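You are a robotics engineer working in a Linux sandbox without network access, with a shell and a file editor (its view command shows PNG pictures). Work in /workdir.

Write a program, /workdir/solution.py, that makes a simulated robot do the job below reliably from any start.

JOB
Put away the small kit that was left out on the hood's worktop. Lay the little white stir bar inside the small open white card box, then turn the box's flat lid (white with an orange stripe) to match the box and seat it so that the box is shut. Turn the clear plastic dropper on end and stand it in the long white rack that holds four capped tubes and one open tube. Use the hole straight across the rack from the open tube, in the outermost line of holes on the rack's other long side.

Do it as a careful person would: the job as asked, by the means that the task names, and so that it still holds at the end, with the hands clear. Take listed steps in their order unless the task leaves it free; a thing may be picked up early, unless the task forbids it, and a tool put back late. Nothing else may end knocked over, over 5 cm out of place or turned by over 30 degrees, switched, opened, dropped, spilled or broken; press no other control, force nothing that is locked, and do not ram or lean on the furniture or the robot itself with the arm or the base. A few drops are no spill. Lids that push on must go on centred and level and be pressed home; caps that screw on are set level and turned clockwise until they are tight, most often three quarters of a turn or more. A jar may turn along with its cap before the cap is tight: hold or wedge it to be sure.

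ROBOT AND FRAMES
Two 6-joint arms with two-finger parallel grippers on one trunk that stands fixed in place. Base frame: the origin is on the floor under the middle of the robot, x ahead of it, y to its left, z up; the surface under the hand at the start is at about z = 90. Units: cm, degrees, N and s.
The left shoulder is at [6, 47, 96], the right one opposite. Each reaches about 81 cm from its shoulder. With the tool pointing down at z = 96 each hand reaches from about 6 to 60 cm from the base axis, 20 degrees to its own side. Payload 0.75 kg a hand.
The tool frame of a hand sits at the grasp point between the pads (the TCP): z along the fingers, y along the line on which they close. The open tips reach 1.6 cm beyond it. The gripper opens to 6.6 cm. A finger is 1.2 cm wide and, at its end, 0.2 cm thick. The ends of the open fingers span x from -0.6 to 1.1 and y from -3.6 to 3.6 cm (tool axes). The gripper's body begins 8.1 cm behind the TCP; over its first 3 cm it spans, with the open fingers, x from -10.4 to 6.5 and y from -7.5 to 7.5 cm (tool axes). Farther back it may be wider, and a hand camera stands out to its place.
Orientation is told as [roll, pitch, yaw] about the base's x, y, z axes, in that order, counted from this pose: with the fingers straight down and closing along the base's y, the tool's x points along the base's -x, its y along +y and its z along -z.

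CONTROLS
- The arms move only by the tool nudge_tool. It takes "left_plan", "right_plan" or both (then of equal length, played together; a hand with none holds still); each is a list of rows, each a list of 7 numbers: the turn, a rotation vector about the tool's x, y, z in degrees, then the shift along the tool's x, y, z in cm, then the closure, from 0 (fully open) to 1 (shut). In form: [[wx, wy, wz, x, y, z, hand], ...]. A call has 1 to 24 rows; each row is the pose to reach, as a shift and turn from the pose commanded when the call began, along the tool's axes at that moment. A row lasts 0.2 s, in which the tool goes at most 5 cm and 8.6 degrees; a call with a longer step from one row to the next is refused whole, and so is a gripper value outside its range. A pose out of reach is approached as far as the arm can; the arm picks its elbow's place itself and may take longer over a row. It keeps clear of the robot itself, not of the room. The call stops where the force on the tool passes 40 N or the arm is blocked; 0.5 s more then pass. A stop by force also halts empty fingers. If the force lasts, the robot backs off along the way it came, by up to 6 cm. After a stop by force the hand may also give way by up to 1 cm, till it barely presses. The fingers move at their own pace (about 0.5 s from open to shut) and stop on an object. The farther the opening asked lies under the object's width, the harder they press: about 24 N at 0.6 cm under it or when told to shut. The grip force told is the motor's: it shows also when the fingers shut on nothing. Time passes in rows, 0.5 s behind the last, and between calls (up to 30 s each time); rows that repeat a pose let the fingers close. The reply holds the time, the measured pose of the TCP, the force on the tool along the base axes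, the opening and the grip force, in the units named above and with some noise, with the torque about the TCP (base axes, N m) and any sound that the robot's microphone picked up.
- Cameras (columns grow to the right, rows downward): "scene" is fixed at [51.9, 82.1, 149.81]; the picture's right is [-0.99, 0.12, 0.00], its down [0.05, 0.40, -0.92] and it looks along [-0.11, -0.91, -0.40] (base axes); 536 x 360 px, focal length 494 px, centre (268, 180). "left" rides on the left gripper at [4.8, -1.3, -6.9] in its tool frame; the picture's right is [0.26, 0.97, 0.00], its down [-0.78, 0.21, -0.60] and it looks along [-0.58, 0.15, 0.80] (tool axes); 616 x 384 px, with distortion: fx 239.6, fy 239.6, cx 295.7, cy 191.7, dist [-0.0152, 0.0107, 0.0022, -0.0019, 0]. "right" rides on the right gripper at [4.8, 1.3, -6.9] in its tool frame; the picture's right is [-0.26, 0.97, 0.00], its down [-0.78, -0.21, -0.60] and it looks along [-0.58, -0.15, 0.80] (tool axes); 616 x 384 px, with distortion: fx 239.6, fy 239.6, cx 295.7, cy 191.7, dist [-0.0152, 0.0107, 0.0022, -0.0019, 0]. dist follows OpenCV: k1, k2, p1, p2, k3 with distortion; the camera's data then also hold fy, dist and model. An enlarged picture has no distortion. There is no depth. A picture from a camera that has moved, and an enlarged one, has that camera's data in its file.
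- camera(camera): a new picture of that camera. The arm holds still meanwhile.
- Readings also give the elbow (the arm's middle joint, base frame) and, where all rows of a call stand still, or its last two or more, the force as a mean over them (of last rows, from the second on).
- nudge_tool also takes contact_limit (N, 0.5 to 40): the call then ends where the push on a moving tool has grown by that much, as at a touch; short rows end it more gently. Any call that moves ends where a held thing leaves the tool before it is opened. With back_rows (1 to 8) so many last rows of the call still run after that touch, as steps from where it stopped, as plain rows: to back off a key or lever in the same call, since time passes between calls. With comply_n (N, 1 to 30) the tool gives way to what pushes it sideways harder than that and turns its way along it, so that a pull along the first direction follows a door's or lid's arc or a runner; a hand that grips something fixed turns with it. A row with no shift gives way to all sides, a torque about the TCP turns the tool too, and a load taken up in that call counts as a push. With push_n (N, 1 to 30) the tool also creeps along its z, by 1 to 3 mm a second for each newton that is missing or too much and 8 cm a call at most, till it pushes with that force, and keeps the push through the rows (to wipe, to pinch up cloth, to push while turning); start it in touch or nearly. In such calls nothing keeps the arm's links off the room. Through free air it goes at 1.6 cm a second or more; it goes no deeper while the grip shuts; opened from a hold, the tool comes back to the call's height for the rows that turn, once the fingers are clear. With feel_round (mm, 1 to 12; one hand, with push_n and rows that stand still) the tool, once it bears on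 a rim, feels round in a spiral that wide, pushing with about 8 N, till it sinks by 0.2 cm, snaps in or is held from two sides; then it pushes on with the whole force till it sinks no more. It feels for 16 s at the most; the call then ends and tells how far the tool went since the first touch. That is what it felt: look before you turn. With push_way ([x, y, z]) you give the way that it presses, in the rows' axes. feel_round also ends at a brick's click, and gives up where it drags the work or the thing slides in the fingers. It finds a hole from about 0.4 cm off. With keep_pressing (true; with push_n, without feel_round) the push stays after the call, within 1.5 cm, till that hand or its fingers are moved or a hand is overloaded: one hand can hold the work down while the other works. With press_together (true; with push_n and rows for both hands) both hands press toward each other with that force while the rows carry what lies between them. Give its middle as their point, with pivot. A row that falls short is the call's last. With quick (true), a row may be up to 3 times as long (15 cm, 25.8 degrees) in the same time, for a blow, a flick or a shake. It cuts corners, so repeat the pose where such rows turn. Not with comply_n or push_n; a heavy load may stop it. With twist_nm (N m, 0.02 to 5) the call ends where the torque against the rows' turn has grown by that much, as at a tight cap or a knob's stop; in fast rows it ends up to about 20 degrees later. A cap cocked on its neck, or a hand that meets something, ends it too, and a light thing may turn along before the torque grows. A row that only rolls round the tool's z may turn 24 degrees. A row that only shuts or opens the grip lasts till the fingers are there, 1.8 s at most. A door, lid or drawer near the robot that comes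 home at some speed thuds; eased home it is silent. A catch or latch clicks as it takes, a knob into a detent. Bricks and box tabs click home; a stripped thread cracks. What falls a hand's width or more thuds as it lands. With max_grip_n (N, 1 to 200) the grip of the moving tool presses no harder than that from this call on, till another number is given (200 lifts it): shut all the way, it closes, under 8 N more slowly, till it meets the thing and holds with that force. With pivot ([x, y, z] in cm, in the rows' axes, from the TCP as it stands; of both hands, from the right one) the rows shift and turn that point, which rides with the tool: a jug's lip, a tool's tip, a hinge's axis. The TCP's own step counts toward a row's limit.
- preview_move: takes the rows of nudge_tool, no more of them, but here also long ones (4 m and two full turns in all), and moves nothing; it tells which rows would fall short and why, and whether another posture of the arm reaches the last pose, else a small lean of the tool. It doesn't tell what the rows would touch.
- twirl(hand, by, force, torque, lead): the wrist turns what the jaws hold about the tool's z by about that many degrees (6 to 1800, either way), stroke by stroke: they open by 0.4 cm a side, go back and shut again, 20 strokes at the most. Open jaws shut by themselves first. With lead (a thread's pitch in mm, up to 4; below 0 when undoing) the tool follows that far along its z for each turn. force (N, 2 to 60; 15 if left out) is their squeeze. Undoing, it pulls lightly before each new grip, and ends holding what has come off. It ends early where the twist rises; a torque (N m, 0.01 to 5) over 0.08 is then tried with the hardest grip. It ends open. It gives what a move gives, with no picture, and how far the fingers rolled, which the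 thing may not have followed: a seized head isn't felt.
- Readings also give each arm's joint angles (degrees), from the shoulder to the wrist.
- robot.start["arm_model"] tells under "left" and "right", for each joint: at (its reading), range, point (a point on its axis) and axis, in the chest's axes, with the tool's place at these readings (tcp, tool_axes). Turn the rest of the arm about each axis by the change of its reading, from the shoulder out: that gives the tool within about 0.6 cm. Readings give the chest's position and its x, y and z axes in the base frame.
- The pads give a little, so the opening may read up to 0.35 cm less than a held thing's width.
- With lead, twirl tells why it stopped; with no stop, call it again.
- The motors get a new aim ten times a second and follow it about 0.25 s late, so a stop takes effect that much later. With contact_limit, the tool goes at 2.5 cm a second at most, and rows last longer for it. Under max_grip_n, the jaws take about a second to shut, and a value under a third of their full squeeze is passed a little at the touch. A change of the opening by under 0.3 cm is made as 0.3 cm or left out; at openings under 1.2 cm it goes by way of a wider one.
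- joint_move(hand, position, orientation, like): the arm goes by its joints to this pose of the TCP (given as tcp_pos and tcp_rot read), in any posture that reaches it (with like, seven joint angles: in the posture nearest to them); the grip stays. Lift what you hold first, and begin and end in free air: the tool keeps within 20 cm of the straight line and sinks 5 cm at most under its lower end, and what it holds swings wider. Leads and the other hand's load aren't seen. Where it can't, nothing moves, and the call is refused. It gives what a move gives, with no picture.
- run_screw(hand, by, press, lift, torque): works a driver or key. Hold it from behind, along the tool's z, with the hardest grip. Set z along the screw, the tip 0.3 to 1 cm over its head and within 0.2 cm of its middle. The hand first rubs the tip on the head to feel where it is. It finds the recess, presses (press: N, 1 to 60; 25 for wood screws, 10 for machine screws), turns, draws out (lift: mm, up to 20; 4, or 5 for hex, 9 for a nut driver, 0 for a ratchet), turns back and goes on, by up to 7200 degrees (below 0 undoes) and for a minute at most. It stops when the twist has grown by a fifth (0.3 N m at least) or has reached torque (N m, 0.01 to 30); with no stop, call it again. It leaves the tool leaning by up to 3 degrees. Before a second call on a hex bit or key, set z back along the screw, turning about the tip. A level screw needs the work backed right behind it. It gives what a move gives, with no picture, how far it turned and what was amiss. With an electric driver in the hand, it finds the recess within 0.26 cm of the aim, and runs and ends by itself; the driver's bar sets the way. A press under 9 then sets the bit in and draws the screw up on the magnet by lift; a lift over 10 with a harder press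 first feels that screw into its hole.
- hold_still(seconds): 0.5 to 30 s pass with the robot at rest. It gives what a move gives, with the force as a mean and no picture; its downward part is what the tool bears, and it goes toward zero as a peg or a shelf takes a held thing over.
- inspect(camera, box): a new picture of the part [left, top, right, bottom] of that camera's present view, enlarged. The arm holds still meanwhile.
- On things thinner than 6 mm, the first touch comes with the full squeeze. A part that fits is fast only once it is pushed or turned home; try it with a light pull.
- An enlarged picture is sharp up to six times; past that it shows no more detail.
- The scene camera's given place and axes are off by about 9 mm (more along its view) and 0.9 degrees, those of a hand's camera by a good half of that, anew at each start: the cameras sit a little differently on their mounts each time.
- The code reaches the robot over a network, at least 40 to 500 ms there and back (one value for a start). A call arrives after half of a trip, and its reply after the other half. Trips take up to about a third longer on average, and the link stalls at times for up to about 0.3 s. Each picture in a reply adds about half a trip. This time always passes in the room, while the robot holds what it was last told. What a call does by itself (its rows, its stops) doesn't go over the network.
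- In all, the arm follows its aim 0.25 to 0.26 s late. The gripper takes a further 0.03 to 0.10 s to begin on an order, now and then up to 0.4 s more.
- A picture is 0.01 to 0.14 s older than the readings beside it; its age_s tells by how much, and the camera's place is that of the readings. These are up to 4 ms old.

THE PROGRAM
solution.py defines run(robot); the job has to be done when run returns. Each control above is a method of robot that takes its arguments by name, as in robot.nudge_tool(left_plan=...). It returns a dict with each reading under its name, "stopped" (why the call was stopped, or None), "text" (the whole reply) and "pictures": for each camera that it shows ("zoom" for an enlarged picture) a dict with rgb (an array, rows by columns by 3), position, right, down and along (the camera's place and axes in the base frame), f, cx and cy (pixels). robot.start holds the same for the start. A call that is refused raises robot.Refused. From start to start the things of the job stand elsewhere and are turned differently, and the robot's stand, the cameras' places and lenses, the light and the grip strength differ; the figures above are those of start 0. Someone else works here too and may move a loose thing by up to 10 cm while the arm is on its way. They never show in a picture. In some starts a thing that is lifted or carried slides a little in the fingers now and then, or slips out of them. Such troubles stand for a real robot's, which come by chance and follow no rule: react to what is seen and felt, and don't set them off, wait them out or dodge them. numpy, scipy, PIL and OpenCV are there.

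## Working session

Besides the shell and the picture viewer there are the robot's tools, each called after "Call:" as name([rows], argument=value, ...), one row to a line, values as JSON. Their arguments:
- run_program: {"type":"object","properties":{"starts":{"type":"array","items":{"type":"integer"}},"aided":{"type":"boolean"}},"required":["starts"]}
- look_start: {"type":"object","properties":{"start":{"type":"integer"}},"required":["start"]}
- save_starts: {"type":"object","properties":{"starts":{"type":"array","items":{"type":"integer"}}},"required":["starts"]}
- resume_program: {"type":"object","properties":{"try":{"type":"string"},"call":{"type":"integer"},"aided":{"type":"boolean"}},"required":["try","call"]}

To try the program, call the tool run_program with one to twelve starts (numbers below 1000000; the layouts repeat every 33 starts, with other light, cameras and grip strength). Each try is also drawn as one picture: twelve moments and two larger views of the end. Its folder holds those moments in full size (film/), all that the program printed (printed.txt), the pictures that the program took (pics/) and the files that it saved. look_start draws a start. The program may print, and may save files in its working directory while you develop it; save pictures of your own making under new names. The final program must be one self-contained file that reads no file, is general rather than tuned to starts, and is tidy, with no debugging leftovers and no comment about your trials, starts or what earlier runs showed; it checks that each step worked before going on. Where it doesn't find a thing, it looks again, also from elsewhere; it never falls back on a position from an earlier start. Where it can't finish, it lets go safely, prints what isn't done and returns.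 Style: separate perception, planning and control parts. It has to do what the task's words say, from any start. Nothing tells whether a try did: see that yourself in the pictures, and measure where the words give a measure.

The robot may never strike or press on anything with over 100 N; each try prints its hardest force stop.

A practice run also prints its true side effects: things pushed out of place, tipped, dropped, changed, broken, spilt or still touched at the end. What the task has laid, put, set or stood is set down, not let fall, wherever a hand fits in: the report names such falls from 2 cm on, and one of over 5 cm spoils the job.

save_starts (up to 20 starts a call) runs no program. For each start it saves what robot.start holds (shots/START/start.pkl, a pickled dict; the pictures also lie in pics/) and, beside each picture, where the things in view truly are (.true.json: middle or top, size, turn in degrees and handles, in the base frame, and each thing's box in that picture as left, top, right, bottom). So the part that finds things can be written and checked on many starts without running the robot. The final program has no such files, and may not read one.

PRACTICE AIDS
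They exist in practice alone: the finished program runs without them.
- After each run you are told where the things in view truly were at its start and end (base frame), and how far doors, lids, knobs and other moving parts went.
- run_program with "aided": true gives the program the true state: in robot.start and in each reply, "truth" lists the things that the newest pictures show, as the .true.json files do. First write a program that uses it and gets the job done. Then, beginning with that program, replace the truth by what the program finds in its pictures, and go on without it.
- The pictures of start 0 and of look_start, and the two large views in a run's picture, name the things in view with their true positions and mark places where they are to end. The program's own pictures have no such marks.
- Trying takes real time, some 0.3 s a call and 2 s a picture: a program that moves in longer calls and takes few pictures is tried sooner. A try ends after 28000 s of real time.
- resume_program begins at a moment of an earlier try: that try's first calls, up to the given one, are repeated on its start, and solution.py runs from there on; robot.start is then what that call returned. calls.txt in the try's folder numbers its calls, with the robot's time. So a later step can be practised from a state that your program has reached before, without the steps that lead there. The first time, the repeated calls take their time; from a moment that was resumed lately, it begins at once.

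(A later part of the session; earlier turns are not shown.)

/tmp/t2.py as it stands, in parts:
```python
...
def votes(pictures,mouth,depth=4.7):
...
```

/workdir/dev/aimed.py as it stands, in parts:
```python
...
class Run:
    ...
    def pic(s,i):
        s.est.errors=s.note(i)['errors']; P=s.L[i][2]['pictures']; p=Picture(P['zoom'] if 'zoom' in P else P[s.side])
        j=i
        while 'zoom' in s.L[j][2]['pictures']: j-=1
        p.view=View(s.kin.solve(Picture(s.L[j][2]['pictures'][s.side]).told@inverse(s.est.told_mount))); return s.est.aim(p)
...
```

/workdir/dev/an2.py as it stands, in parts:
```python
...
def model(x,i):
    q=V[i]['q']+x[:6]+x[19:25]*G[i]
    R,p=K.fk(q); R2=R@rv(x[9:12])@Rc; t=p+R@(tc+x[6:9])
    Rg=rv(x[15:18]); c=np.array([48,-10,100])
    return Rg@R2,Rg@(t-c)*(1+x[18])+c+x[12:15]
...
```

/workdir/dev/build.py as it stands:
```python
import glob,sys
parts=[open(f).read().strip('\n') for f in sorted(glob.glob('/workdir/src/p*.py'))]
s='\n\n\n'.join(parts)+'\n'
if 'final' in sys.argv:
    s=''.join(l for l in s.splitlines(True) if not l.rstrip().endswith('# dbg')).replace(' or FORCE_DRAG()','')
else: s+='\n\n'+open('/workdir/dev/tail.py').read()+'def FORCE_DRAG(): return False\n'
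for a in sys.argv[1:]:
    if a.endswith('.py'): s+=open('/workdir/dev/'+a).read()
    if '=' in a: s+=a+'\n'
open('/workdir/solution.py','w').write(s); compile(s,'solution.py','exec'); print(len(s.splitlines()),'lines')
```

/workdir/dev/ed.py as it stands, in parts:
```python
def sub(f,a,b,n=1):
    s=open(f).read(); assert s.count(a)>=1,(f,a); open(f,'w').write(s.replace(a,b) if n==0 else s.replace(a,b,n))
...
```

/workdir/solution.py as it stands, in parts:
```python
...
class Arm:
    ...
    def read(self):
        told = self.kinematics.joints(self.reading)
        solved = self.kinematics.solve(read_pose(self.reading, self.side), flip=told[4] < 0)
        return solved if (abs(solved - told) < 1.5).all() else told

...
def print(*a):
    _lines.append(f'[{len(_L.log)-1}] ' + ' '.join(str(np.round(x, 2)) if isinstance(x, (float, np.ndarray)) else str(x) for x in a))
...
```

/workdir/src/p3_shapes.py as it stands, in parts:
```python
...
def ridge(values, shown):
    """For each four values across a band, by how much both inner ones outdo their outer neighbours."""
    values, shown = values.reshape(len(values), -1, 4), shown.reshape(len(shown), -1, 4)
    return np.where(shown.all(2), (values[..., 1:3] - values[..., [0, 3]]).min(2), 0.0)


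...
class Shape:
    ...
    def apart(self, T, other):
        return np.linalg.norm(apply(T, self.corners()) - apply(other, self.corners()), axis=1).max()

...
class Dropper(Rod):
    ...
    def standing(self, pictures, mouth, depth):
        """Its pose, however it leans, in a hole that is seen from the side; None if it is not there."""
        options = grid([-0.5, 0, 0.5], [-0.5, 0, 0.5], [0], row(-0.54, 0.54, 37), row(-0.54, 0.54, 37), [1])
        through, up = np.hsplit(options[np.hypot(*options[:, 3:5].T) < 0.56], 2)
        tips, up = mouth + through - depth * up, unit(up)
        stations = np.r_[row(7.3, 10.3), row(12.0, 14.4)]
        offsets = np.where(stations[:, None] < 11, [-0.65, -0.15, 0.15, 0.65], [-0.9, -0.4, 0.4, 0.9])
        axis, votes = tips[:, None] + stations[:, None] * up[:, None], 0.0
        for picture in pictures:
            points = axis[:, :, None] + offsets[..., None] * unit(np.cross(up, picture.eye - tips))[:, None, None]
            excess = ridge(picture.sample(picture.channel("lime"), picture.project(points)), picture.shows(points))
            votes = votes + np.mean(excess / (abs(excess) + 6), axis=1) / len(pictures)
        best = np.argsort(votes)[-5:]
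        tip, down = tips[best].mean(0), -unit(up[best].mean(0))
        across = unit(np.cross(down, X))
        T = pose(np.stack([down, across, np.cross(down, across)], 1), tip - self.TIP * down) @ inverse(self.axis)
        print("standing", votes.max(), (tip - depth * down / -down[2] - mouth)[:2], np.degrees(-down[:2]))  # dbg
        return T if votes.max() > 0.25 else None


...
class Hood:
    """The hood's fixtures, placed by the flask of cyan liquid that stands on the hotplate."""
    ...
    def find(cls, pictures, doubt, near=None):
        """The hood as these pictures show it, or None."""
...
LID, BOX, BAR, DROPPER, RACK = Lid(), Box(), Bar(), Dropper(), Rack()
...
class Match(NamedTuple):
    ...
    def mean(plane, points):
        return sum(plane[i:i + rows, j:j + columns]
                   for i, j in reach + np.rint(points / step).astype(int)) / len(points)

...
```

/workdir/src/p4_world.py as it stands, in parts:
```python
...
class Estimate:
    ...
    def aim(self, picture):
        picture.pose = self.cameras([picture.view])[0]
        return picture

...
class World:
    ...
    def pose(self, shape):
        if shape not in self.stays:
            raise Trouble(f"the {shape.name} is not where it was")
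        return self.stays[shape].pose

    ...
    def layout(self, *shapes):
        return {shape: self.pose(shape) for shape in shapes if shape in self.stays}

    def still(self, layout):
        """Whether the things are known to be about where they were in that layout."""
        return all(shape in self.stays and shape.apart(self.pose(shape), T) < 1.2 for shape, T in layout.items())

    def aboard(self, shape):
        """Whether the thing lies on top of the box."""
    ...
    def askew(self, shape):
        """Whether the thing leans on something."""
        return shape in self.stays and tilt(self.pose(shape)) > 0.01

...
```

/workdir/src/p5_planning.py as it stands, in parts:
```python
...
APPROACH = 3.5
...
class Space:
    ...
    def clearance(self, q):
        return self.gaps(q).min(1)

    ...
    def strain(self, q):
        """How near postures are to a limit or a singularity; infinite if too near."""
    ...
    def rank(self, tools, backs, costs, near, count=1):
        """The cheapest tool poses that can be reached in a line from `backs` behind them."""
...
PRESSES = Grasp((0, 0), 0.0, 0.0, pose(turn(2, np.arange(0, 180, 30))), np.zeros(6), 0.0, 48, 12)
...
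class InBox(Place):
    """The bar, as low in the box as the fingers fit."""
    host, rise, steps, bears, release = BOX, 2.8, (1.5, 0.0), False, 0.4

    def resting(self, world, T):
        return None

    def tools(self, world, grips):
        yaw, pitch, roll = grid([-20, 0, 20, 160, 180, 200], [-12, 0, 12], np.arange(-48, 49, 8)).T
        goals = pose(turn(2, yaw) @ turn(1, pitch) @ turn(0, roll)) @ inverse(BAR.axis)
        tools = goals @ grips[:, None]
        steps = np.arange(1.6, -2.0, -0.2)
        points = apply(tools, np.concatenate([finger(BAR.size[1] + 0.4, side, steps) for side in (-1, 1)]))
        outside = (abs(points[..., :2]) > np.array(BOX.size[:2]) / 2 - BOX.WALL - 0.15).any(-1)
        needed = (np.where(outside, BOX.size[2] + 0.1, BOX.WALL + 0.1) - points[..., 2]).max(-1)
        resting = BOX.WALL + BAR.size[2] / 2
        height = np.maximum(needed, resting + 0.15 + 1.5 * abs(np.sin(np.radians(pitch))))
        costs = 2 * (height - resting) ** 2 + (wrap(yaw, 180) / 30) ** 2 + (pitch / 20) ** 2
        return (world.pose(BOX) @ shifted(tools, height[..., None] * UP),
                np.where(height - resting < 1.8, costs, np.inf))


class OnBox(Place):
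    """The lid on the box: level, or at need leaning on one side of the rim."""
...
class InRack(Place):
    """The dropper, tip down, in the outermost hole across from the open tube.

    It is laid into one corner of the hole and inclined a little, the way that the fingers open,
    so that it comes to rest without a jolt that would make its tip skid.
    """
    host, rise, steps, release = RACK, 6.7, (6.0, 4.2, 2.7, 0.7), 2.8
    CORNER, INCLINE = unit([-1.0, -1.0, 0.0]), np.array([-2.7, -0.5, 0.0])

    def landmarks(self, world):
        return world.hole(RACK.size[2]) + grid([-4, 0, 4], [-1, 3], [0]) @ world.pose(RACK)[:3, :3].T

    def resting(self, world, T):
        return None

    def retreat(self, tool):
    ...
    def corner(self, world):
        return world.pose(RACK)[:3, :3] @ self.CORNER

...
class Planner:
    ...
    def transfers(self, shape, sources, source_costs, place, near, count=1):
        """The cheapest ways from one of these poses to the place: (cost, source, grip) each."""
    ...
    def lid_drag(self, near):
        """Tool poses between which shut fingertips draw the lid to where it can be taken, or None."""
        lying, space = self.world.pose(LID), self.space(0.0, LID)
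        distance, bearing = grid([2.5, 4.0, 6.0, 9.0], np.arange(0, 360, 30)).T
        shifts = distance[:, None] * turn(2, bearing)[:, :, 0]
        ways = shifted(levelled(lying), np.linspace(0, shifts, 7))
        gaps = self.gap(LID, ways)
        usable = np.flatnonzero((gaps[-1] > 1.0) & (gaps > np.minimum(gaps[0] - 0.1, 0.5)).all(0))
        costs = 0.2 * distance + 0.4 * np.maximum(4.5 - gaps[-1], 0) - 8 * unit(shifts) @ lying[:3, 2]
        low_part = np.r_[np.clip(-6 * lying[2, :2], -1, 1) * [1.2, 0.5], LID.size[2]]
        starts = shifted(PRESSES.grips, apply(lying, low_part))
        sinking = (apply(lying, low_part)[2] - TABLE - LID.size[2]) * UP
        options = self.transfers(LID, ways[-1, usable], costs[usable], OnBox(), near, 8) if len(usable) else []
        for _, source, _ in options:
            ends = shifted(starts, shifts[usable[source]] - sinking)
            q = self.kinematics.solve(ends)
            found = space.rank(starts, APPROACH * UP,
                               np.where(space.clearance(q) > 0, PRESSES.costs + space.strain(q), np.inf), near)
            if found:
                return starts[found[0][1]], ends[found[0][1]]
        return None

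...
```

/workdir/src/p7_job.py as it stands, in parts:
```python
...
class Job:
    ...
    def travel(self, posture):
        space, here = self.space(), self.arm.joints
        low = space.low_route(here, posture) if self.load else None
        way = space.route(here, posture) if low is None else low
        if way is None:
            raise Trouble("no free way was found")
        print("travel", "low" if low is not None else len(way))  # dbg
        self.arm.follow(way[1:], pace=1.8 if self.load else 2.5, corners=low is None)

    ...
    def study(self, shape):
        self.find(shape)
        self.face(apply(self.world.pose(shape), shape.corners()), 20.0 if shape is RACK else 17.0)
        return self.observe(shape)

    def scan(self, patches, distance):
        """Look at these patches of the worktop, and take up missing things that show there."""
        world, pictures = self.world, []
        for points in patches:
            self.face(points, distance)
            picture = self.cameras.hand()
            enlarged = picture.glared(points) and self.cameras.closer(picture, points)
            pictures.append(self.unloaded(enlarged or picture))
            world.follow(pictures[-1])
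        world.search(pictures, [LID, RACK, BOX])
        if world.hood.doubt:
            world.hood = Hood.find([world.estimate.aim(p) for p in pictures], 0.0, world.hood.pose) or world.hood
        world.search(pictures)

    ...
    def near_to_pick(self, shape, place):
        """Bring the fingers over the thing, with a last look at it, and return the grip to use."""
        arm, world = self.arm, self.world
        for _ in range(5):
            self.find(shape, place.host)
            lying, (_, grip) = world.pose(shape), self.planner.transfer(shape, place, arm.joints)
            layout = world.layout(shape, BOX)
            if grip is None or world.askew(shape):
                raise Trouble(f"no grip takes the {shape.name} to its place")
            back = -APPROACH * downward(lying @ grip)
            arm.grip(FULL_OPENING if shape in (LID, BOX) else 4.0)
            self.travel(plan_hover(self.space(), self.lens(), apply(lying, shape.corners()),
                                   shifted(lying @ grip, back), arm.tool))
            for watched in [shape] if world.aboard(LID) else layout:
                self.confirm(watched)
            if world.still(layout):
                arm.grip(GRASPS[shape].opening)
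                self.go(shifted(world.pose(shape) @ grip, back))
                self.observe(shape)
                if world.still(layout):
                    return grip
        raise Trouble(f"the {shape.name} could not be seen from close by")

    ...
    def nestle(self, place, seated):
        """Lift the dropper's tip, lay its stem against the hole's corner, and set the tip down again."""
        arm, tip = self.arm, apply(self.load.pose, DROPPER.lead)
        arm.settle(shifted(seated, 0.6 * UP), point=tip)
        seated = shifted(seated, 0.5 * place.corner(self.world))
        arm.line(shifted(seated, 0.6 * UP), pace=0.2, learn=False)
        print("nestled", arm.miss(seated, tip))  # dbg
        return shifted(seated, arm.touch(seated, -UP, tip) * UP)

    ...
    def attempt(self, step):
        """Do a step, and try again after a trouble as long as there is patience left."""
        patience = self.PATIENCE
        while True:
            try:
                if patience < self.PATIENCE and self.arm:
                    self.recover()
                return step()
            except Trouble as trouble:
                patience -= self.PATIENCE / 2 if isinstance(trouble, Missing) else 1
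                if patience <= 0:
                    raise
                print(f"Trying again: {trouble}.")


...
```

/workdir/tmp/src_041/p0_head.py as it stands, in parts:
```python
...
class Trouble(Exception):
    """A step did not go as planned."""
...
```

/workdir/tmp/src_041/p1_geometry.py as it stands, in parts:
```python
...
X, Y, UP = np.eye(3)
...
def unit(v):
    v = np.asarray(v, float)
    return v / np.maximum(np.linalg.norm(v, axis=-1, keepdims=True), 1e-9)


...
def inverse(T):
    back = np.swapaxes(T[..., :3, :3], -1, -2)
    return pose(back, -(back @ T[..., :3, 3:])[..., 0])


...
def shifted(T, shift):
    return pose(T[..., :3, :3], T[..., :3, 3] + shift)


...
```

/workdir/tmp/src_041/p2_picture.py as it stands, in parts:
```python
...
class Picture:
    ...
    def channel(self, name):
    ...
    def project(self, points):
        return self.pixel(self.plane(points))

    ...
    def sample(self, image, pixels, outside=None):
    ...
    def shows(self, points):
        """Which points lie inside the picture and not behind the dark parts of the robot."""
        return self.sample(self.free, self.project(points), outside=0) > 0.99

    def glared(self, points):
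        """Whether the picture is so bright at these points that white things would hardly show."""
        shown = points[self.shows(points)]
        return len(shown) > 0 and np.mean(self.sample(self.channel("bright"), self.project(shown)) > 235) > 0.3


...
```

```bash
cd /workdir; cp -r src tmp/src_043; cat > /tmp/e.py <<'E'
from ed import *
sub(p5,"host, rise, steps, bears, release = BOX, 2.8, (1.5, 0.0), False, 0.4","host, rise, steps, bears, release = BOX, 3.6, (2.2, 1.2, 0.0), False, 0.4")
sub(p5,"CORNER, INCLINE = unit([-1.0, -1.0, 0.0]), np.array([-2.7, -0.5, 0.0])","CORNER, INCLINE = np.array([-0.33, -0.45, 0.0]), np.array([-3.4, -0.5, 0.0])")
sub(p7,"shifted(seated, 0.5 * place.corner(self.world))","shifted(seated, place.corner(self.world))")
E
dev/x /tmp/e.py; python dev/build.py; cat src/p0_head.py src/p1_geometry.py src/p2_picture.py
```

```text
2514 lines
import copy
import re
from typing import NamedTuple

import cv2
import numpy as np
from scipy.sparse.csgraph import dijkstra
from scipy.spatial.transform import Rotation


class Trouble(Exception):
    """A step did not go as planned."""


class Missing(Trouble):
    """A thing was not found, though it was looked for all over."""
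# ----------------------------------------------------------------------------------------------
# Geometry (cm and degrees; poses are 4 x 4 matrices, and most functions take stacks of them)
# ----------------------------------------------------------------------------------------------

X, Y, UP = np.eye(3)
TABLE = 90.0
DOWN = np.diag([-1.0, 1.0, -1.0])       # the tool's axes with the fingers straight down
TIPS = np.array([0.3, 0.0, 1.6])        # the point between the fingertips, in the tool's frame
FULL_OPENING = 6.6


def unit(v):
    v = np.asarray(v, float)
    return v / np.maximum(np.linalg.norm(v, axis=-1, keepdims=True), 1e-9)


def pose(rotation=None, position=(0.0, 0.0, 0.0)):
    rotation = np.eye(3) if rotation is None else np.asarray(rotation, float)
    position = np.asarray(position, float)
    out = np.zeros(np.broadcast_shapes(rotation.shape[:-2], position.shape[:-1]) + (4, 4))
    out[..., :3, :3], out[..., :3, 3], out[..., 3, 3] = rotation, position, 1.0
    return out


def turn(axis, angle):
    """Rotation about the x (0), y (1) or z (2) axis."""
    angle = np.radians(angle)
    out = np.zeros(np.shape(angle) + (3, 3))
    i, j = (axis + 1) % 3, (axis + 2) % 3
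    out[..., axis, axis] = 1.0
    out[..., i, i] = out[..., j, j] = np.cos(angle)
    out[..., j, i] = np.sin(angle)
    out[..., i, j] = -np.sin(angle)
    return out


def from_rotvec(vector):
    vector = np.asarray(vector, float)
    matrices = Rotation.from_rotvec(np.radians(vector).reshape(-1, 3)).as_matrix()
    return matrices.reshape(vector.shape[:-1] + (3, 3))


def to_rotvec(rotation):
    vectors = Rotation.from_matrix(np.reshape(rotation, (-1, 3, 3))).as_rotvec()
    return np.degrees(vectors).reshape(np.shape(rotation)[:-2] + (3,))


def inverse(T):
    back = np.swapaxes(T[..., :3, :3], -1, -2)
    return pose(back, -(back @ T[..., :3, 3:])[..., 0])


def apply(T, points):
    return np.asarray(points, float) @ np.swapaxes(T[..., :3, :3], -1, -2) + (
        T[..., None, :3, 3] if T.ndim > 2 else T[:3, 3])


def displaced(T, twist):
    """T shifted by twist[:3] and turned about its own origin by twist[3:], in base axes."""
    twist = np.asarray(twist, float)
    return pose(from_rotvec(twist[..., 3:]) @ T[..., :3, :3], T[..., :3, 3] + twist[..., :3])


def shifted(T, shift):
    return pose(T[..., :3, :3], T[..., :3, 3] + shift)


def difference(A, B):
    """The twist that displaces B to A."""
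    rotation = A[..., :3, :3] @ np.swapaxes(B[..., :3, :3], -1, -2)
    return np.concatenate([A[..., :3, 3] - B[..., :3, 3], to_rotvec(rotation)], -1)


def heading(vector):
    return np.degrees(np.arctan2(vector[..., 1], vector[..., 0]))


def tilt(T):
    return np.degrees(np.arccos(np.clip(T[..., 2, 2], -1, 1)))


def wrap(angle, period=360.0):
    return (angle + period / 2) % period - period / 2


def grid(*ranges):
    """All combinations of the given values, one to a row."""
    return np.stack(np.meshgrid(*ranges, indexing="ij"), -1).reshape(-1, len(ranges)).astype(float)


class Kinematics:
    """One arm: waist, shoulder, elbow and a spherical wrist, with the right arm's signs."""

    JOINTS = [0, 1, 3, 4, 5, 6]

    def __init__(self, start, side):
        model = start["arm_model"][side]
        at, point, axis, limits = (np.array(model[key], float)[self.JOINTS]
                                   for key in ("at", "point", "axis", "range"))
        upper, fore, hand = point[2] - point[1], point[4] - point[2], model["tcp"] - point[4]
        self.side = side
        self.shoulder = point[1] + np.round(start["chest position"], 1)
        self.lengths = np.linalg.norm([upper, fore, hand], axis=1)
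        self.signs = np.sign([axis[0, 2], 1, 1, axis[3] @ fore, 1, axis[5] @ hand])
        self.limits = np.sort(limits * self.signs[:, None], axis=1)
        outward = turn(2, at[0] * self.signs[0])[:, 0]
        self.crank = np.degrees(np.arctan2(upper @ outward, upper[2])) - at[1]

    def joints(self, reading):
        return np.array(reading[self.side + "_joint angles"], float)[self.JOINTS] * self.signs

    def chain(self, q):
        """The elbow's place, the forearm's pose at the wrist, and the tool's pose."""
        q = np.asarray(q, float)
        waist = turn(2, q[..., 0])
        elbow = self.shoulder + self.lengths[0] * (waist @ turn(1, q[..., 1] + self.crank))[..., 2]
        fore = waist @ turn(1, q[..., 1] + q[..., 2]) @ turn(2, q[..., 3])
        wrist = elbow + self.lengths[1] * fore[..., 2]
        tool = fore @ turn(1, q[..., 4]) @ turn(2, q[..., 5])
        return elbow, pose(fore, wrist), pose(tool, wrist + self.lengths[2] * tool[..., 2])

    def forward(self, q):
        return self.chain(q)[2]

    def solve(self, T, flip=False):
        """Joint angles, elbow up, for tool poses; NaN where they are out of reach."""
        upper, fore, hand = self.lengths
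        wrist = T[..., :3, 3] - hand * T[..., :3, 2] - self.shoulder
        cosine = ((wrist ** 2).sum(-1) - upper ** 2 - fore ** 2) / (2 * upper * fore)
        bend = np.arccos(np.where(abs(cosine) < 1, cosine, np.nan))
        lean = (np.arctan2(np.hypot(wrist[..., 0], wrist[..., 1]), wrist[..., 2])
                - np.arctan2(fore * np.sin(bend), upper + fore * np.cos(bend)))
        q = [heading(wrist), np.degrees(lean) - self.crank, np.degrees(bend) + self.crank]
        M = np.swapaxes(turn(2, q[0]) @ turn(1, q[1] + q[2]), -1, -2) @ T[..., :3, :3]
        s = -1.0 if flip else 1.0
        q += [np.degrees(np.arctan2(s * M[..., 1, 2], s * M[..., 0, 2])),
              s * np.degrees(np.arccos(np.clip(M[..., 2, 2], -1, 1))),
              np.degrees(np.arctan2(s * M[..., 2, 1], -s * M[..., 2, 0]))]
        return np.stack(q, -1)

    def gravity(self, q):
        """The links' weight as a torque on each joint (N m, roughly)."""
        elbow, fore, tool = self.chain(q)
        wrist = fore[..., :3, 3]
        side = turn(2, np.asarray(q)[..., 0])[..., 1]
        weights = [(8.0, (self.shoulder + elbow) / 2), (7.5, (elbow + wrist) / 2),
                   (9.0, (wrist + tool[..., :3, 3]) / 2)]
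        joints = [(self.shoulder, side, 0), (elbow, side, 1),
                  (wrist, fore[..., :3, 2], 2), (wrist, fore[..., :3, 1], 2)]
        torques = [sum((np.cross(at - origin, -w * UP) * axis).sum(-1) for w, at in weights[first:])
                   for origin, axis, first in joints]
        none = np.zeros_like(torques[0])
        return np.stack([none, *torques, none], -1) / 100
# ----------------------------------------------------------------------------------------------
# Perception 1: pictures, and straight edges in them
# ----------------------------------------------------------------------------------------------

NOWHERE = -3e4


class Picture:
    """One picture with its lens. `told` is the camera's pose as read, `pose` the best estimate."""

    def __init__(self, data):
        self.rgb = data["rgb"].astype(np.float32)
        self.height, self.width = self.rgb.shape[:2]
        self.focal = np.array([data["f"], data.get("fy", data["f"])], float)
        self.centre = np.array([data["cx"], data["cy"]], float) - 0.5
        self.distortion = np.array(data.get("dist", np.zeros(5)), float)
        axes = np.stack([data["right"], data["down"], data["along"]], 1)
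        self.told = pose(Rotation.from_matrix(axes).as_matrix(), data["position"])
        self.pose = self.told
        self.view = None
        self.channels = {}
        dark = self.channel("bright") < 0.4 * np.percentile(self.channel("bright"), 80)
        dark = (dark & (np.ptp(self.rgb, axis=2) < 40)).astype(np.uint8)
        dark = cv2.morphologyEx(dark, cv2.MORPH_OPEN, np.ones((5, 5)))
        self.free = 1.0 - cv2.dilate(dark, np.ones((5, 5))).astype(np.float32)

    def without(self, clouds):
        """A copy in which the outlines of these point clouds count as hidden."""
        other = copy.copy(self)
        other.free = self.free.copy()
        for cloud in clouds:
            pixels = self.project(cloud)
            pixels = pixels[pixels[:, 0] > NOWHERE]
            if len(pixels) > 2:
                cv2.fillConvexPoly(other.free, cv2.convexHull(np.rint(pixels).astype(np.int32)), 0)
        return other

    def through(self, window):
        """A copy in which all outside the outline of this point cloud counts as hidden."""
        other = copy.copy(self)
        other.free = self.free - self.without([window]).free
        return other

    @property
    def eye(self):
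        return self.pose[:3, 3]

    def channel(self, name):
        if name not in self.channels:
            r, g, b = cv2.split(cv2.GaussianBlur(self.rgb, (0, 0), 0.7))
            self.channels[name] = {
                "bright": lambda: (r + g + b) / 3,
                "lime": lambda: cv2.GaussianBlur(3 * g - r - 2 * b, (0, 0), 1.0),
                "pale": lambda: (r + g + b) / 3 + 2 * ((r + g) / 2 - b),
                "orange": lambda: np.minimum(r - b, 2.5 * (g - b)),
                "red": lambda: r - np.maximum(g, b),
                "blue": lambda: b - np.maximum(r, g),
                "cyan": lambda: np.minimum(g, b) - r,
            }[name]()
        return self.channels[name]

    def plane(self, points):
        """Points of the room on the camera's ideal image plane."""
        local = (np.asarray(points, float) - self.eye) @ self.pose[:3, :3]
        return local[..., :2] / np.where(local[..., 2:] > 0.5, local[..., 2:], np.nan)

    def pixel(self, plane):
        k1, k2, p1, p2, k3 = self.distortion
        x, y = plane[..., 0], plane[..., 1]
        r2 = x * x + y * y
        gain = 1 + r2 * (k1 + r2 * (k2 + r2 * k3))
        bent = np.stack([x * gain + 2 * p1 * x * y + p2 * (r2 + 2 * x * x),
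                         y * gain + p1 * (r2 + 2 * y * y) + 2 * p2 * x * y], -1)
        return np.where(r2[..., None] < 6, bent * self.focal + self.centre, NOWHERE)

    def unbend(self, pixels):
        lens = np.array([[self.focal[0], 0, self.centre[0]], [0, self.focal[1], self.centre[1]],
                         [0, 0, 1]])
        pixels = np.asarray(pixels, float)
        return cv2.undistortPoints(pixels.reshape(-1, 1, 2), lens,
                                   self.distortion).reshape(pixels.shape)

    def project(self, points):
        return self.pixel(self.plane(points))

    def rays(self, plane):
        return unit(np.concatenate([plane, np.ones_like(plane[..., :1])], -1) @ self.pose[:3, :3].T)

    def at_height(self, pixels, height):
        """Where the pixels' rays meet a level plane; NaN for those that do not go down."""
        rays = self.rays(self.unbend(pixels))
        fall = np.where(rays[..., 2:] < -0.05, rays[..., 2:], np.nan)
        return self.eye + rays * (height - self.eye[2]) / fall

    def scale(self, points):
        """Pixels to the cm at these points."""
        depth = (np.asarray(points, float) - self.eye) @ self.pose[:3, 2]
        return self.focal[0] / np.maximum(depth, 0.5)

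    def sample(self, image, pixels, outside=None):
        flat = np.reshape(pixels, (-1, 2)).astype(np.float32)
        count = len(flat)
        flat = np.resize(flat, (-(-count // 1024), 1024, 2))
        border = cv2.BORDER_REPLICATE if outside is None else cv2.BORDER_CONSTANT
        values = cv2.remap(image, flat, None, cv2.INTER_LINEAR, borderMode=border,
                           borderValue=outside or 0)
        return values.ravel()[:count].reshape(np.shape(pixels)[:-1])

    def shows(self, points):
        """Which points lie inside the picture and not behind the dark parts of the robot."""
        return self.sample(self.free, self.project(points), outside=0) > 0.99

    def glared(self, points):
        """Whether the picture is so bright at these points that white things would hardly show."""
        shown = points[self.shows(points)]
        return len(shown) > 0 and np.mean(self.sample(self.channel("bright"), self.project(shown)) > 235) > 0.3


class Edge(NamedTuple):
    """A straight edge of a model: the channel falls from `inside` of it to `outside`."""
    start: np.ndarray
    end: np.ndarray
    outward: np.ndarray
    channel: str = "bright"
    slack: float = 0.02
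    ridge: float = 0.0
    reach: float = 1.0
    least: float = 1.5

    def moved(self, T):
        return self._replace(start=apply(T, self.start), end=apply(T, self.end),
                             outward=T[:3, :3] @ self.outward)


class Marks(NamedTuple):
    """Measurements: each point is seen on the image line through `seen` across `normal`."""
    points: np.ndarray
    seen: np.ndarray
    normal: np.ndarray
    sigma: np.ndarray

    @staticmethod
    def join(parts):
        empty = Marks(np.zeros((0, 3)), np.zeros((0, 2)), np.zeros((0, 2)), np.zeros(0))
        return Marks(*map(np.concatenate, zip(empty, *parts)))

    def moved(self, T):
        return self._replace(points=apply(T, self.points))

    def residuals(self, camera, T):
        """Misfit in sigmas, and its derivative by a twist of the thing about its origin."""
        world = apply(T, self.points)
        local = (world - camera[:3, 3]) @ camera[:3, :3]
        plane = local[:, :2] / local[:, 2:]
        slope = np.c_[self.normal, -(self.normal * plane).sum(1)] / local[:, 2:]
        slope = slope @ camera[:3, :3].T / self.sigma[:, None]
        misfit = ((plane - self.seen) * self.normal).sum(1) / self.sigma
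        return misfit, np.c_[slope, np.radians(np.cross(world - T[:3, 3], slope))]


def edge_samples(picture, edge, count):
    """Points along an edge, their places on the image plane, and its outward normal there."""
    points = edge.start + np.linspace(0.06, 0.94, count)[:, None] * (edge.end - edge.start)
    plane = picture.plane(points)
    along = unit(plane[-1] - plane[0])
    normal = np.array([along[1], -along[0]])
    middle = points[count // 2]
    outward = picture.plane(middle + 0.05 * edge.outward) - picture.plane(middle)
    return points, plane, normal * (1.0 if normal @ outward >= 0 else -1.0)


def measure_edge(picture, edge, reach, masked=True):
    """Find an edge within `reach` pixels of where it is expected: (Marks, contrast) or None."""
    count, step, focal = 24, 0.5, picture.focal[0]
    points, plane, normal = edge_samples(picture, edge, count)
    if not np.isfinite(plane).all() or np.linalg.norm(plane[-1] - plane[0]) * focal < 1:
        return None
    scale = picture.scale(points).mean()
    arm = max(2, round(edge.ridge * scale / step)) if edge.ridge else 2
    span = int(np.ceil(reach / step)) + 1
    offsets = np.arange(-span - arm, span + arm + 1) * step
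    across = plane[:, None] + offsets[:, None] / focal * normal
    spacing = (plane[1] - plane[0]) / 3
    pixels = picture.pixel(across + np.arange(-1, 2)[:, None, None, None] * spacing)
    profile = picture.sample(picture.channel(edge.channel), pixels).mean(0)
    before, here, after = profile[:, :-2 * arm], profile[:, arm:-arm], profile[:, 2 * arm:]
    response = here - (before + after) / 2 if edge.ridge else before - after
    mask = picture.free if masked else np.ones_like(picture.free)
    usable = picture.sample(mask, pixels[1][:, arm:-arm], outside=0) > 0.99
    if usable.any(1).sum() < 6:
        return None
    response = np.where(usable, response, 0.0)

    # The line with the most support, then each sample's own peak beside that line.
    where = np.linspace(0, 1, count)
    ends = grid(np.arange(1, 2 * span), np.arange(1, 2 * span))
    ends = ends[abs(ends[:, 0] - ends[:, 1]) <= max(4, span)]
    lines = np.rint(ends[:, :1] + (ends[:, 1:] - ends[:, :1]) * where).astype(int)
    support = np.sqrt(np.maximum(response, 0))[np.arange(count), lines].sum(1)
    line = lines[np.argmax(support * (1 - 0.15 * ((ends - span) ** 2).mean(1) / span ** 2))]
    rows = np.arange(count)[:, None]
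    near = np.clip(line[:, None] + np.arange(-2, 3), 1, 2 * span - 1)
    peak = near[rows[:, 0], response[rows, near].argmax(1)]
    low, top, high = response[rows, peak[:, None] + np.arange(-1, 2)].T
    good = usable[rows, peak[:, None] + np.arange(-1, 2)].all(1)
    good &= (top >= np.maximum(low, high)) & (top > edge.least)
    if good.sum() < 6:
        return None
    good &= top > 0.3 * np.median(top[good])
    found = (peak - span + 0.5 * (low - high) / np.minimum(low - 2 * top + high, -1e-3)) * step
    basis = np.c_[np.ones(count), (plane - plane[0]) @ unit(plane[-1] - plane[0]) * focal]
    for limit in (1.0, 0.7, 0.7):
        if good.sum() < max(6, 0.45 * usable.any(1).sum()):
            return None
        fitted = basis @ np.linalg.lstsq(basis[good], found[good], rcond=None)[0]
        good &= abs(found - fitted) < limit
    if good.sum() < 5:
        return None
    kept = np.flatnonzero(good)
    kept = kept[[len(kept) // 8, -1 - len(kept) // 8]]
    scatter = np.std((found - fitted)[good])
    sigma = np.hypot(np.hypot(0.12, 0.5 * scatter), edge.slack * scale) / focal
    marks = Marks(points[kept], plane[kept] + fitted[kept, None] / focal * normal,
                  np.tile(normal, (2, 1)), np.full(2, sigma))
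    return marks, float(np.median(top[good]))


def blobs(picture, channel, level, least):
    """Connected patches of a colour, each as an array of pixels."""
    mask = (picture.channel(channel) > level).astype(np.uint8)
    count, labels, stats, _ = cv2.connectedComponentsWithStats(mask)
    return [np.argwhere(labels == i)[:, ::-1].astype(float)
            for i in range(1, count) if stats[i, cv2.CC_STAT_AREA] >= least]


def fit_pose(sights, T, sigma, axes=np.eye(3)):
    """The pose near T that suits the (marks, camera) pairs; `sigma` is its freedom in `axes`."""
    freedom = np.kron(np.eye(2), axes) * np.asarray(sigma, float)
    x = np.zeros(6)
    for soft in (20.0, 8.0, 3.0, 2.0, 2.0):
        misfit, slope = map(np.concatenate, zip(*(marks.residuals(camera, displaced(T, freedom @ x))
                                                  for marks, camera in sights)))
        slope = slope @ freedom
        weight = 1 / (1 + (misfit / soft) ** 2)
        x -= np.linalg.solve(slope.T @ (slope * weight[:, None]) + np.eye(6),
                             slope.T @ (misfit * weight) + x)
    return displaced(T, freedom @ x)
```

```bash
cd /workdir; grep -l "has not snapped" runs/*/trace.txt; grep -h "pressed" runs/03[5-9]*/trace.txt runs/04*/trace.txt | awk '{print $NF}' | sort | uniq -c; python dev/build.py final; python - <<'E'
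import re,ast,collections
s=open('/workdir/solution.py').read()
words=collections.Counter(re.findall(r'[A-Za-z_]\w*',s))
t=ast.parse(s); names=set()
for n in ast.walk(t):
    if isinstance(n,(ast.FunctionDef,ast.ClassDef)): names.add(n.name)
    if isinstance(n,ast.Attribute) and isinstance(n.ctx,ast.Store): names.add(n.attr)
    if isinstance(n,ast.Name) and isinstance(n.ctx,ast.Store): names.add(n.id)
    if isinstance(n,ast.arg): names.add(n.arg)
print([n for n in names if words[n]<2])
loads={n.attr for n in ast.walk(t) if isinstance(n,ast.Attribute) and isinstance(n.ctx,ast.Load)}
print([n.attr for n in ast.walk(t) if isinstance(n,ast.Attribute) and isinstance(n.ctx,ast.Store) and n.attr not in loads])
for f in ast.walk(t):
    if isinstance(f,ast.FunctionDef):
        st={n.id for n in ast.walk(f) if isinstance(n,ast.Name) and isinstance(n.ctx,ast.Store)}|{a.arg for a in f.args.args}
        ld={n.id for n in ast.walk(f) if isinstance(n,ast.Name) and isinstance(n.ctx,ast.Load)}
        u=st-ld-{'_','self','cls'}
        if u: print(f.name,u)
print(collections.Counter(len(l)//5*5 for l in s.splitlines() if len(l)>=100))
for i,l in enumerate(s.splitlines()):
    if len(l)>110: print(i,len(l),l.strip()[:70])
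E
grep -n "#" solution.py | grep -v "# ---"; grep -h "Trying again" runs/03[7-9]*/trace.txt runs/04*/trace.txt | sed 's/^\[[0-9]*\] //; s/row [0-9]*//' | cut -c1-110 | sort | uniq -c | sort -rn
```

```text
     43 True
2456 lines
['run']
['limits']
edges {'eye'}
edges {'eye'}
tools {'grips', 'world'}
resting {'world'}
resting {'T', 'world'}
resting {'world'}
resting {'T', 'world'}
tools {'world'}
Counter({100: 72, 105: 34, 110: 13, 115: 1})
288 111 return len(shown) > 0 and np.mean(self.sample(self.channel("bright"), 
664 114 points = axis[:, :, None] + offsets[..., None] * unit(np.cross(up, pic
665 115 excess = ridge(picture.sample(picture.channel("lime"), picture.project
670 113 T = pose(np.stack([down, across, np.cross(down, across)], 1), tip - se
1102 113 return all(shape in self.stays and shape.apart(self.pose(shape), T) < 
1698 111 options = self.transfers(LID, ways[-1, usable], costs[usable], OnBox()
1703 111 np.where(space.clearance(q) > 0, PRESSES.costs + space.strain(q), np.i
2081 113 world.hood = Hood.find([world.estimate.aim(p) for p in pictures], 0.0,
20:# Geometry (cm and degrees; poses are 4 x 4 matrices, and most functions take stacks of them)
25:DOWN = np.diag([-1.0, 1.0, -1.0])       # the tool's axes with the fingers straight down
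26:TIPS = np.array([0.3, 0.0, 1.6])        # the point between the fingertips, in the tool's frame
175:# Perception 1: pictures, and straight edges in them
367:    # The line with the most support, then each sample's own peak beside that line.
424:# Perception 2: what the things look like, and how they are found and measured in one picture
966:# Perception 3: one estimate of the arm's errors, the cameras' mounts and the things' places
1255:# Planning: free space, ways through it, and the choice of looks, grips and places
1258:SWING = np.array([0.9, 0.9, 0.6, 0.25, 0.35, 0.15])     # cm of travel to a degree of each joint
1262:# Balls (x, y, z, radius) round the gripper's rail, its two cameras and the wrist.
1733:# Control: making a soft arm with friction go where it is meant to
1946:# The job: looking, picking, placing and checking
2010:    # Moving
2033:    # Looking
2146:    # Picking and placing
2325:    # The three steps
     25 Trying again: the dropper cannot be brought to its place as it is held.
     19 Trying again: the dropper does not stand upright in its hole.
      8 Trying again: a move was cut short (stopped in  (right hand): the held thing left the tool; the commanded pose
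      3 Trying again: the lid has left the fingers.
      3 Trying again: the hand was held up on its way down.
      3 Trying again: the dropper keeps leaning, and is to be laid down and taken afresh.
      1 Trying again: no place to look from can be reached.
```

```bash
cd /workdir; grep -c "cannot be brought" runs/03[7-9]*/trace.txt runs/04*/trace.txt | grep -v ":0"; grep -c "no place to look" runs/03[7-9]*/trace.txt runs/04*/trace.txt | grep -v ":0"; cat dev/inject.py; cat dev/ed.py
```

```text
runs/038_start37/trace.txt:27
runs/041_start51/trace.txt:2
runs/038_start37/trace.txt:1
# ---- stress test: drops are injected at random moments of a carry
_INJ = dict(lid=3, drag=1)
_job = None
_init = Job.__init__
def _new(self, robot):
    global _job, _rng
    _job = self; _rng = np.random.default_rng(int(abs(robot.start['right_tcp_pos'][1]) * 1000) + 7); _init(self, robot)
Job.__init__ = _new
def FORCE_DRAG():
    if _INJ.get('drag', 0) and LID in _job.world.handled:
        _INJ['drag'] -= 1; return True
    return False
_call = Arm.call
def _icall(self, control, **k):
    ld = _job.load; key = self.side + '_plan'
    if control == 'nudge_tool' and ld and _INJ.get(ld.shape.name, 0) and self.closure == 1.0 and self.opening > 0.5 * ld.width and np.abs(np.array(k[key])[:, :6]).max() > 0.01:
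        rows = k[key]; here = self.tool @ ld.pose
        for i, r in enumerate(rows):
            T = self.tool @ pose(from_rotvec(r[:3]), r[3:6]) @ ld.pose
            near = BOX in _job.world.stays and 1.5 < np.linalg.norm((T - _job.world.pose(BOX))[:2, 3]) < 5.5
            if T[2, 3] > TABLE + 1.5 and _rng.random() < (0.3 if near else 0.025):
                _INJ[ld.shape.name] -= 1
                _call(self, control, **{key: rows[:i + 1] + [r[:6] + [1 - (ld.width + 0.8) / 6.6]] * 2})
                _call(self, control, **{key: [[0] * 6 + [1.0]] * 4})
                self.command = self.kinematics.forward(self.read + self.friction.lead(0))
                raise Trouble('INJECTED drop at %s' % (T[:3, 3] - (_job.world.pose(BOX)[:3, 3] if BOX in _job.world.stays else 0)).round(1))
    _call(self, control, **k)
Arm.call = _icall
def sub(f,a,b,n=1):
    s=open(f).read(); assert s.count(a)>=1,(f,a); open(f,'w').write(s.replace(a,b) if n==0 else s.replace(a,b,n))
def between(f,a,b,new):
    s=open(f).read(); i=s.index(a); j=s.index(b,i) if b else len(s); open(f,'w').write(s[:i]+new+s[j:])
p1,p2,p3,p4,p5,p6,p7=['/workdir/src/'+n for n in('p1_geometry.py','p2_picture.py','p3_shapes.py','p4_world.py','p5_planning.py','p6_control.py','p7_job.py')]
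```

```bash
cd /workdir; cat > /tmp/e.py <<'E'
from ed import *
p0='/workdir/src/p0_head.py'
sub(p0,"import copy\n",'''"""Put a small kit away: the stir bar into its box, the lid onto the box, the dropper into the rack.

Perception finds the things by their shapes and colours, and from the same sightings learns how far the
arm and its camera are from where they are read. Planning picks looks, grips and free ways among what is
known. Control moves the soft arm against its friction. The job ties these together, checks each step,
and tries again where something has slipped, moved or come out wrong.
"""

import copy
''')
sub(p1,'''        at, point, axis, limits = (np.array(model[key], float)[self.JOINTS]
                                   for key in ("at", "point", "axis", "range"))
''','''        at, point, axis = (np.array(model[key], float)[self.JOINTS] for key in ("at", "point", "axis"))
''')
sub(p1,"        self.limits = np.sort(limits * self.signs[:, None], axis=1)\n","")
sub(p2,'''        shown = points[self.shows(points)]
        return len(shown) > 0 and np.mean(self.sample(self.channel("bright"), self.project(shown)) > 235) > 0.3
''','''        pixels = self.project(points[self.shows(points)])
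        return len(pixels) > 0 and np.mean(self.sample(self.channel("bright"), pixels) > 235) > 0.3
''')
sub(p3,'''            points = axis[:, :, None] + offsets[..., None] * unit(np.cross(up, picture.eye - tips))[:, None, None]
            excess = ridge(picture.sample(picture.channel("lime"), picture.project(points)), picture.shows(points))
''','''            sideways = unit(np.cross(up, picture.eye - tips))
            points = axis[:, :, None] + offsets[..., None] * sideways[:, None, None]
            tint = picture.sample(picture.channel("lime"), picture.project(points))
            excess = ridge(tint, picture.shows(points))
''')
sub(p3,'''        T = pose(np.stack([down, across, np.cross(down, across)], 1), tip - self.TIP * down) @ inverse(self.axis)
''','''        along = pose(np.stack([down, across, np.cross(down, across)], 1), tip - self.TIP * down)
''')
sub(p3,"        return T if votes.max() > 0.25 else None","        return along @ inverse(self.axis) if votes.max() > 0.25 else None")
sub(p4,'''        return all(shape in self.stays and shape.apart(self.pose(shape), T) < 1.2 for shape, T in layout.items())
''','''        return all(shape in self.stays and shape.apart(self.pose(shape), T) < 1.2
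                   for shape, T in layout.items())
''')
sub(p5,'''        options = self.transfers(LID, ways[-1, usable], costs[usable], OnBox(), near, 8) if len(usable) else []
        for _, source, _ in options:
''','''        if not len(usable):
            return None
        for _, source, _ in self.transfers(LID, ways[-1, usable], costs[usable], OnBox(), near, 8):
''')
sub(p5,'''            found = space.rank(starts, APPROACH * UP,
                               np.where(space.clearance(q) > 0, PRESSES.costs + space.strain(q), np.inf), near)
''','''            efforts = np.where(space.clearance(q) > 0, PRESSES.costs + space.strain(q), np.inf)
            found = space.rank(starts, APPROACH * UP, efforts, near)
''')
sub(p7,'''            world.hood = Hood.find([world.estimate.aim(p) for p in pictures], 0.0, world.hood.pose) or world.hood
''','''            aimed = [world.estimate.aim(picture) for picture in pictures]
            world.hood = Hood.find(aimed, 0.0, world.hood.pose) or world.hood
''')
sub(p7,'''            if grip is None or world.askew(shape):
                raise''','''            if grip is None or world.askew(shape):
                for doubted in world.layout(shape, place.host):
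                    self.study(doubted)
                raise''')
sub(p7,'''        space, here = self.space(), self.arm.joints
''','''        if not np.isfinite(posture).all():
            raise Trouble("a place is out of reach")
        space, here = self.space(), self.arm.joints
''')
sub(p7,'''        """Do a step, and try again after a trouble as long as there is patience left."""''',
'''        """Do a step, and try again after a trouble or a degenerate fit, while there is patience left."""''')
sub(p7,'''            except Trouble as trouble:
                patience -= self.PATIENCE / 2 if isinstance(trouble, Missing) else 1
                if patience <= 0:
                    raise
''','''            except (Trouble, ValueError) as trouble:
                patience -= self.PATIENCE / 2 if isinstance(trouble, Missing) else 1
                if patience <= 0:
                    raise Trouble(trouble) from trouble
''')
E
dev/x /tmp/e.py; python dev/build.py; python - <<'E'
import sys; sys.path.insert(0,'/workdir/dev')
from aimed import *
R=Run('043_start66'); p=R.pic(57)
print(p.glared(np.array([[1000.,0,90],[-1000,0,90]])), p.glared(np.array([[48.,-20,92.7]])))
E
```

```text
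2529 lines
False False
```

```bash
cd /workdir; python dev/build.py inject.py "_INJ={'stir bar':1,'dropper':1}"; tail -3 solution.py
```

```text
2558 lines
    _call(self, control, **k)
Arm.call = _icall
_INJ={'stir bar':1,'dropper':1}
```

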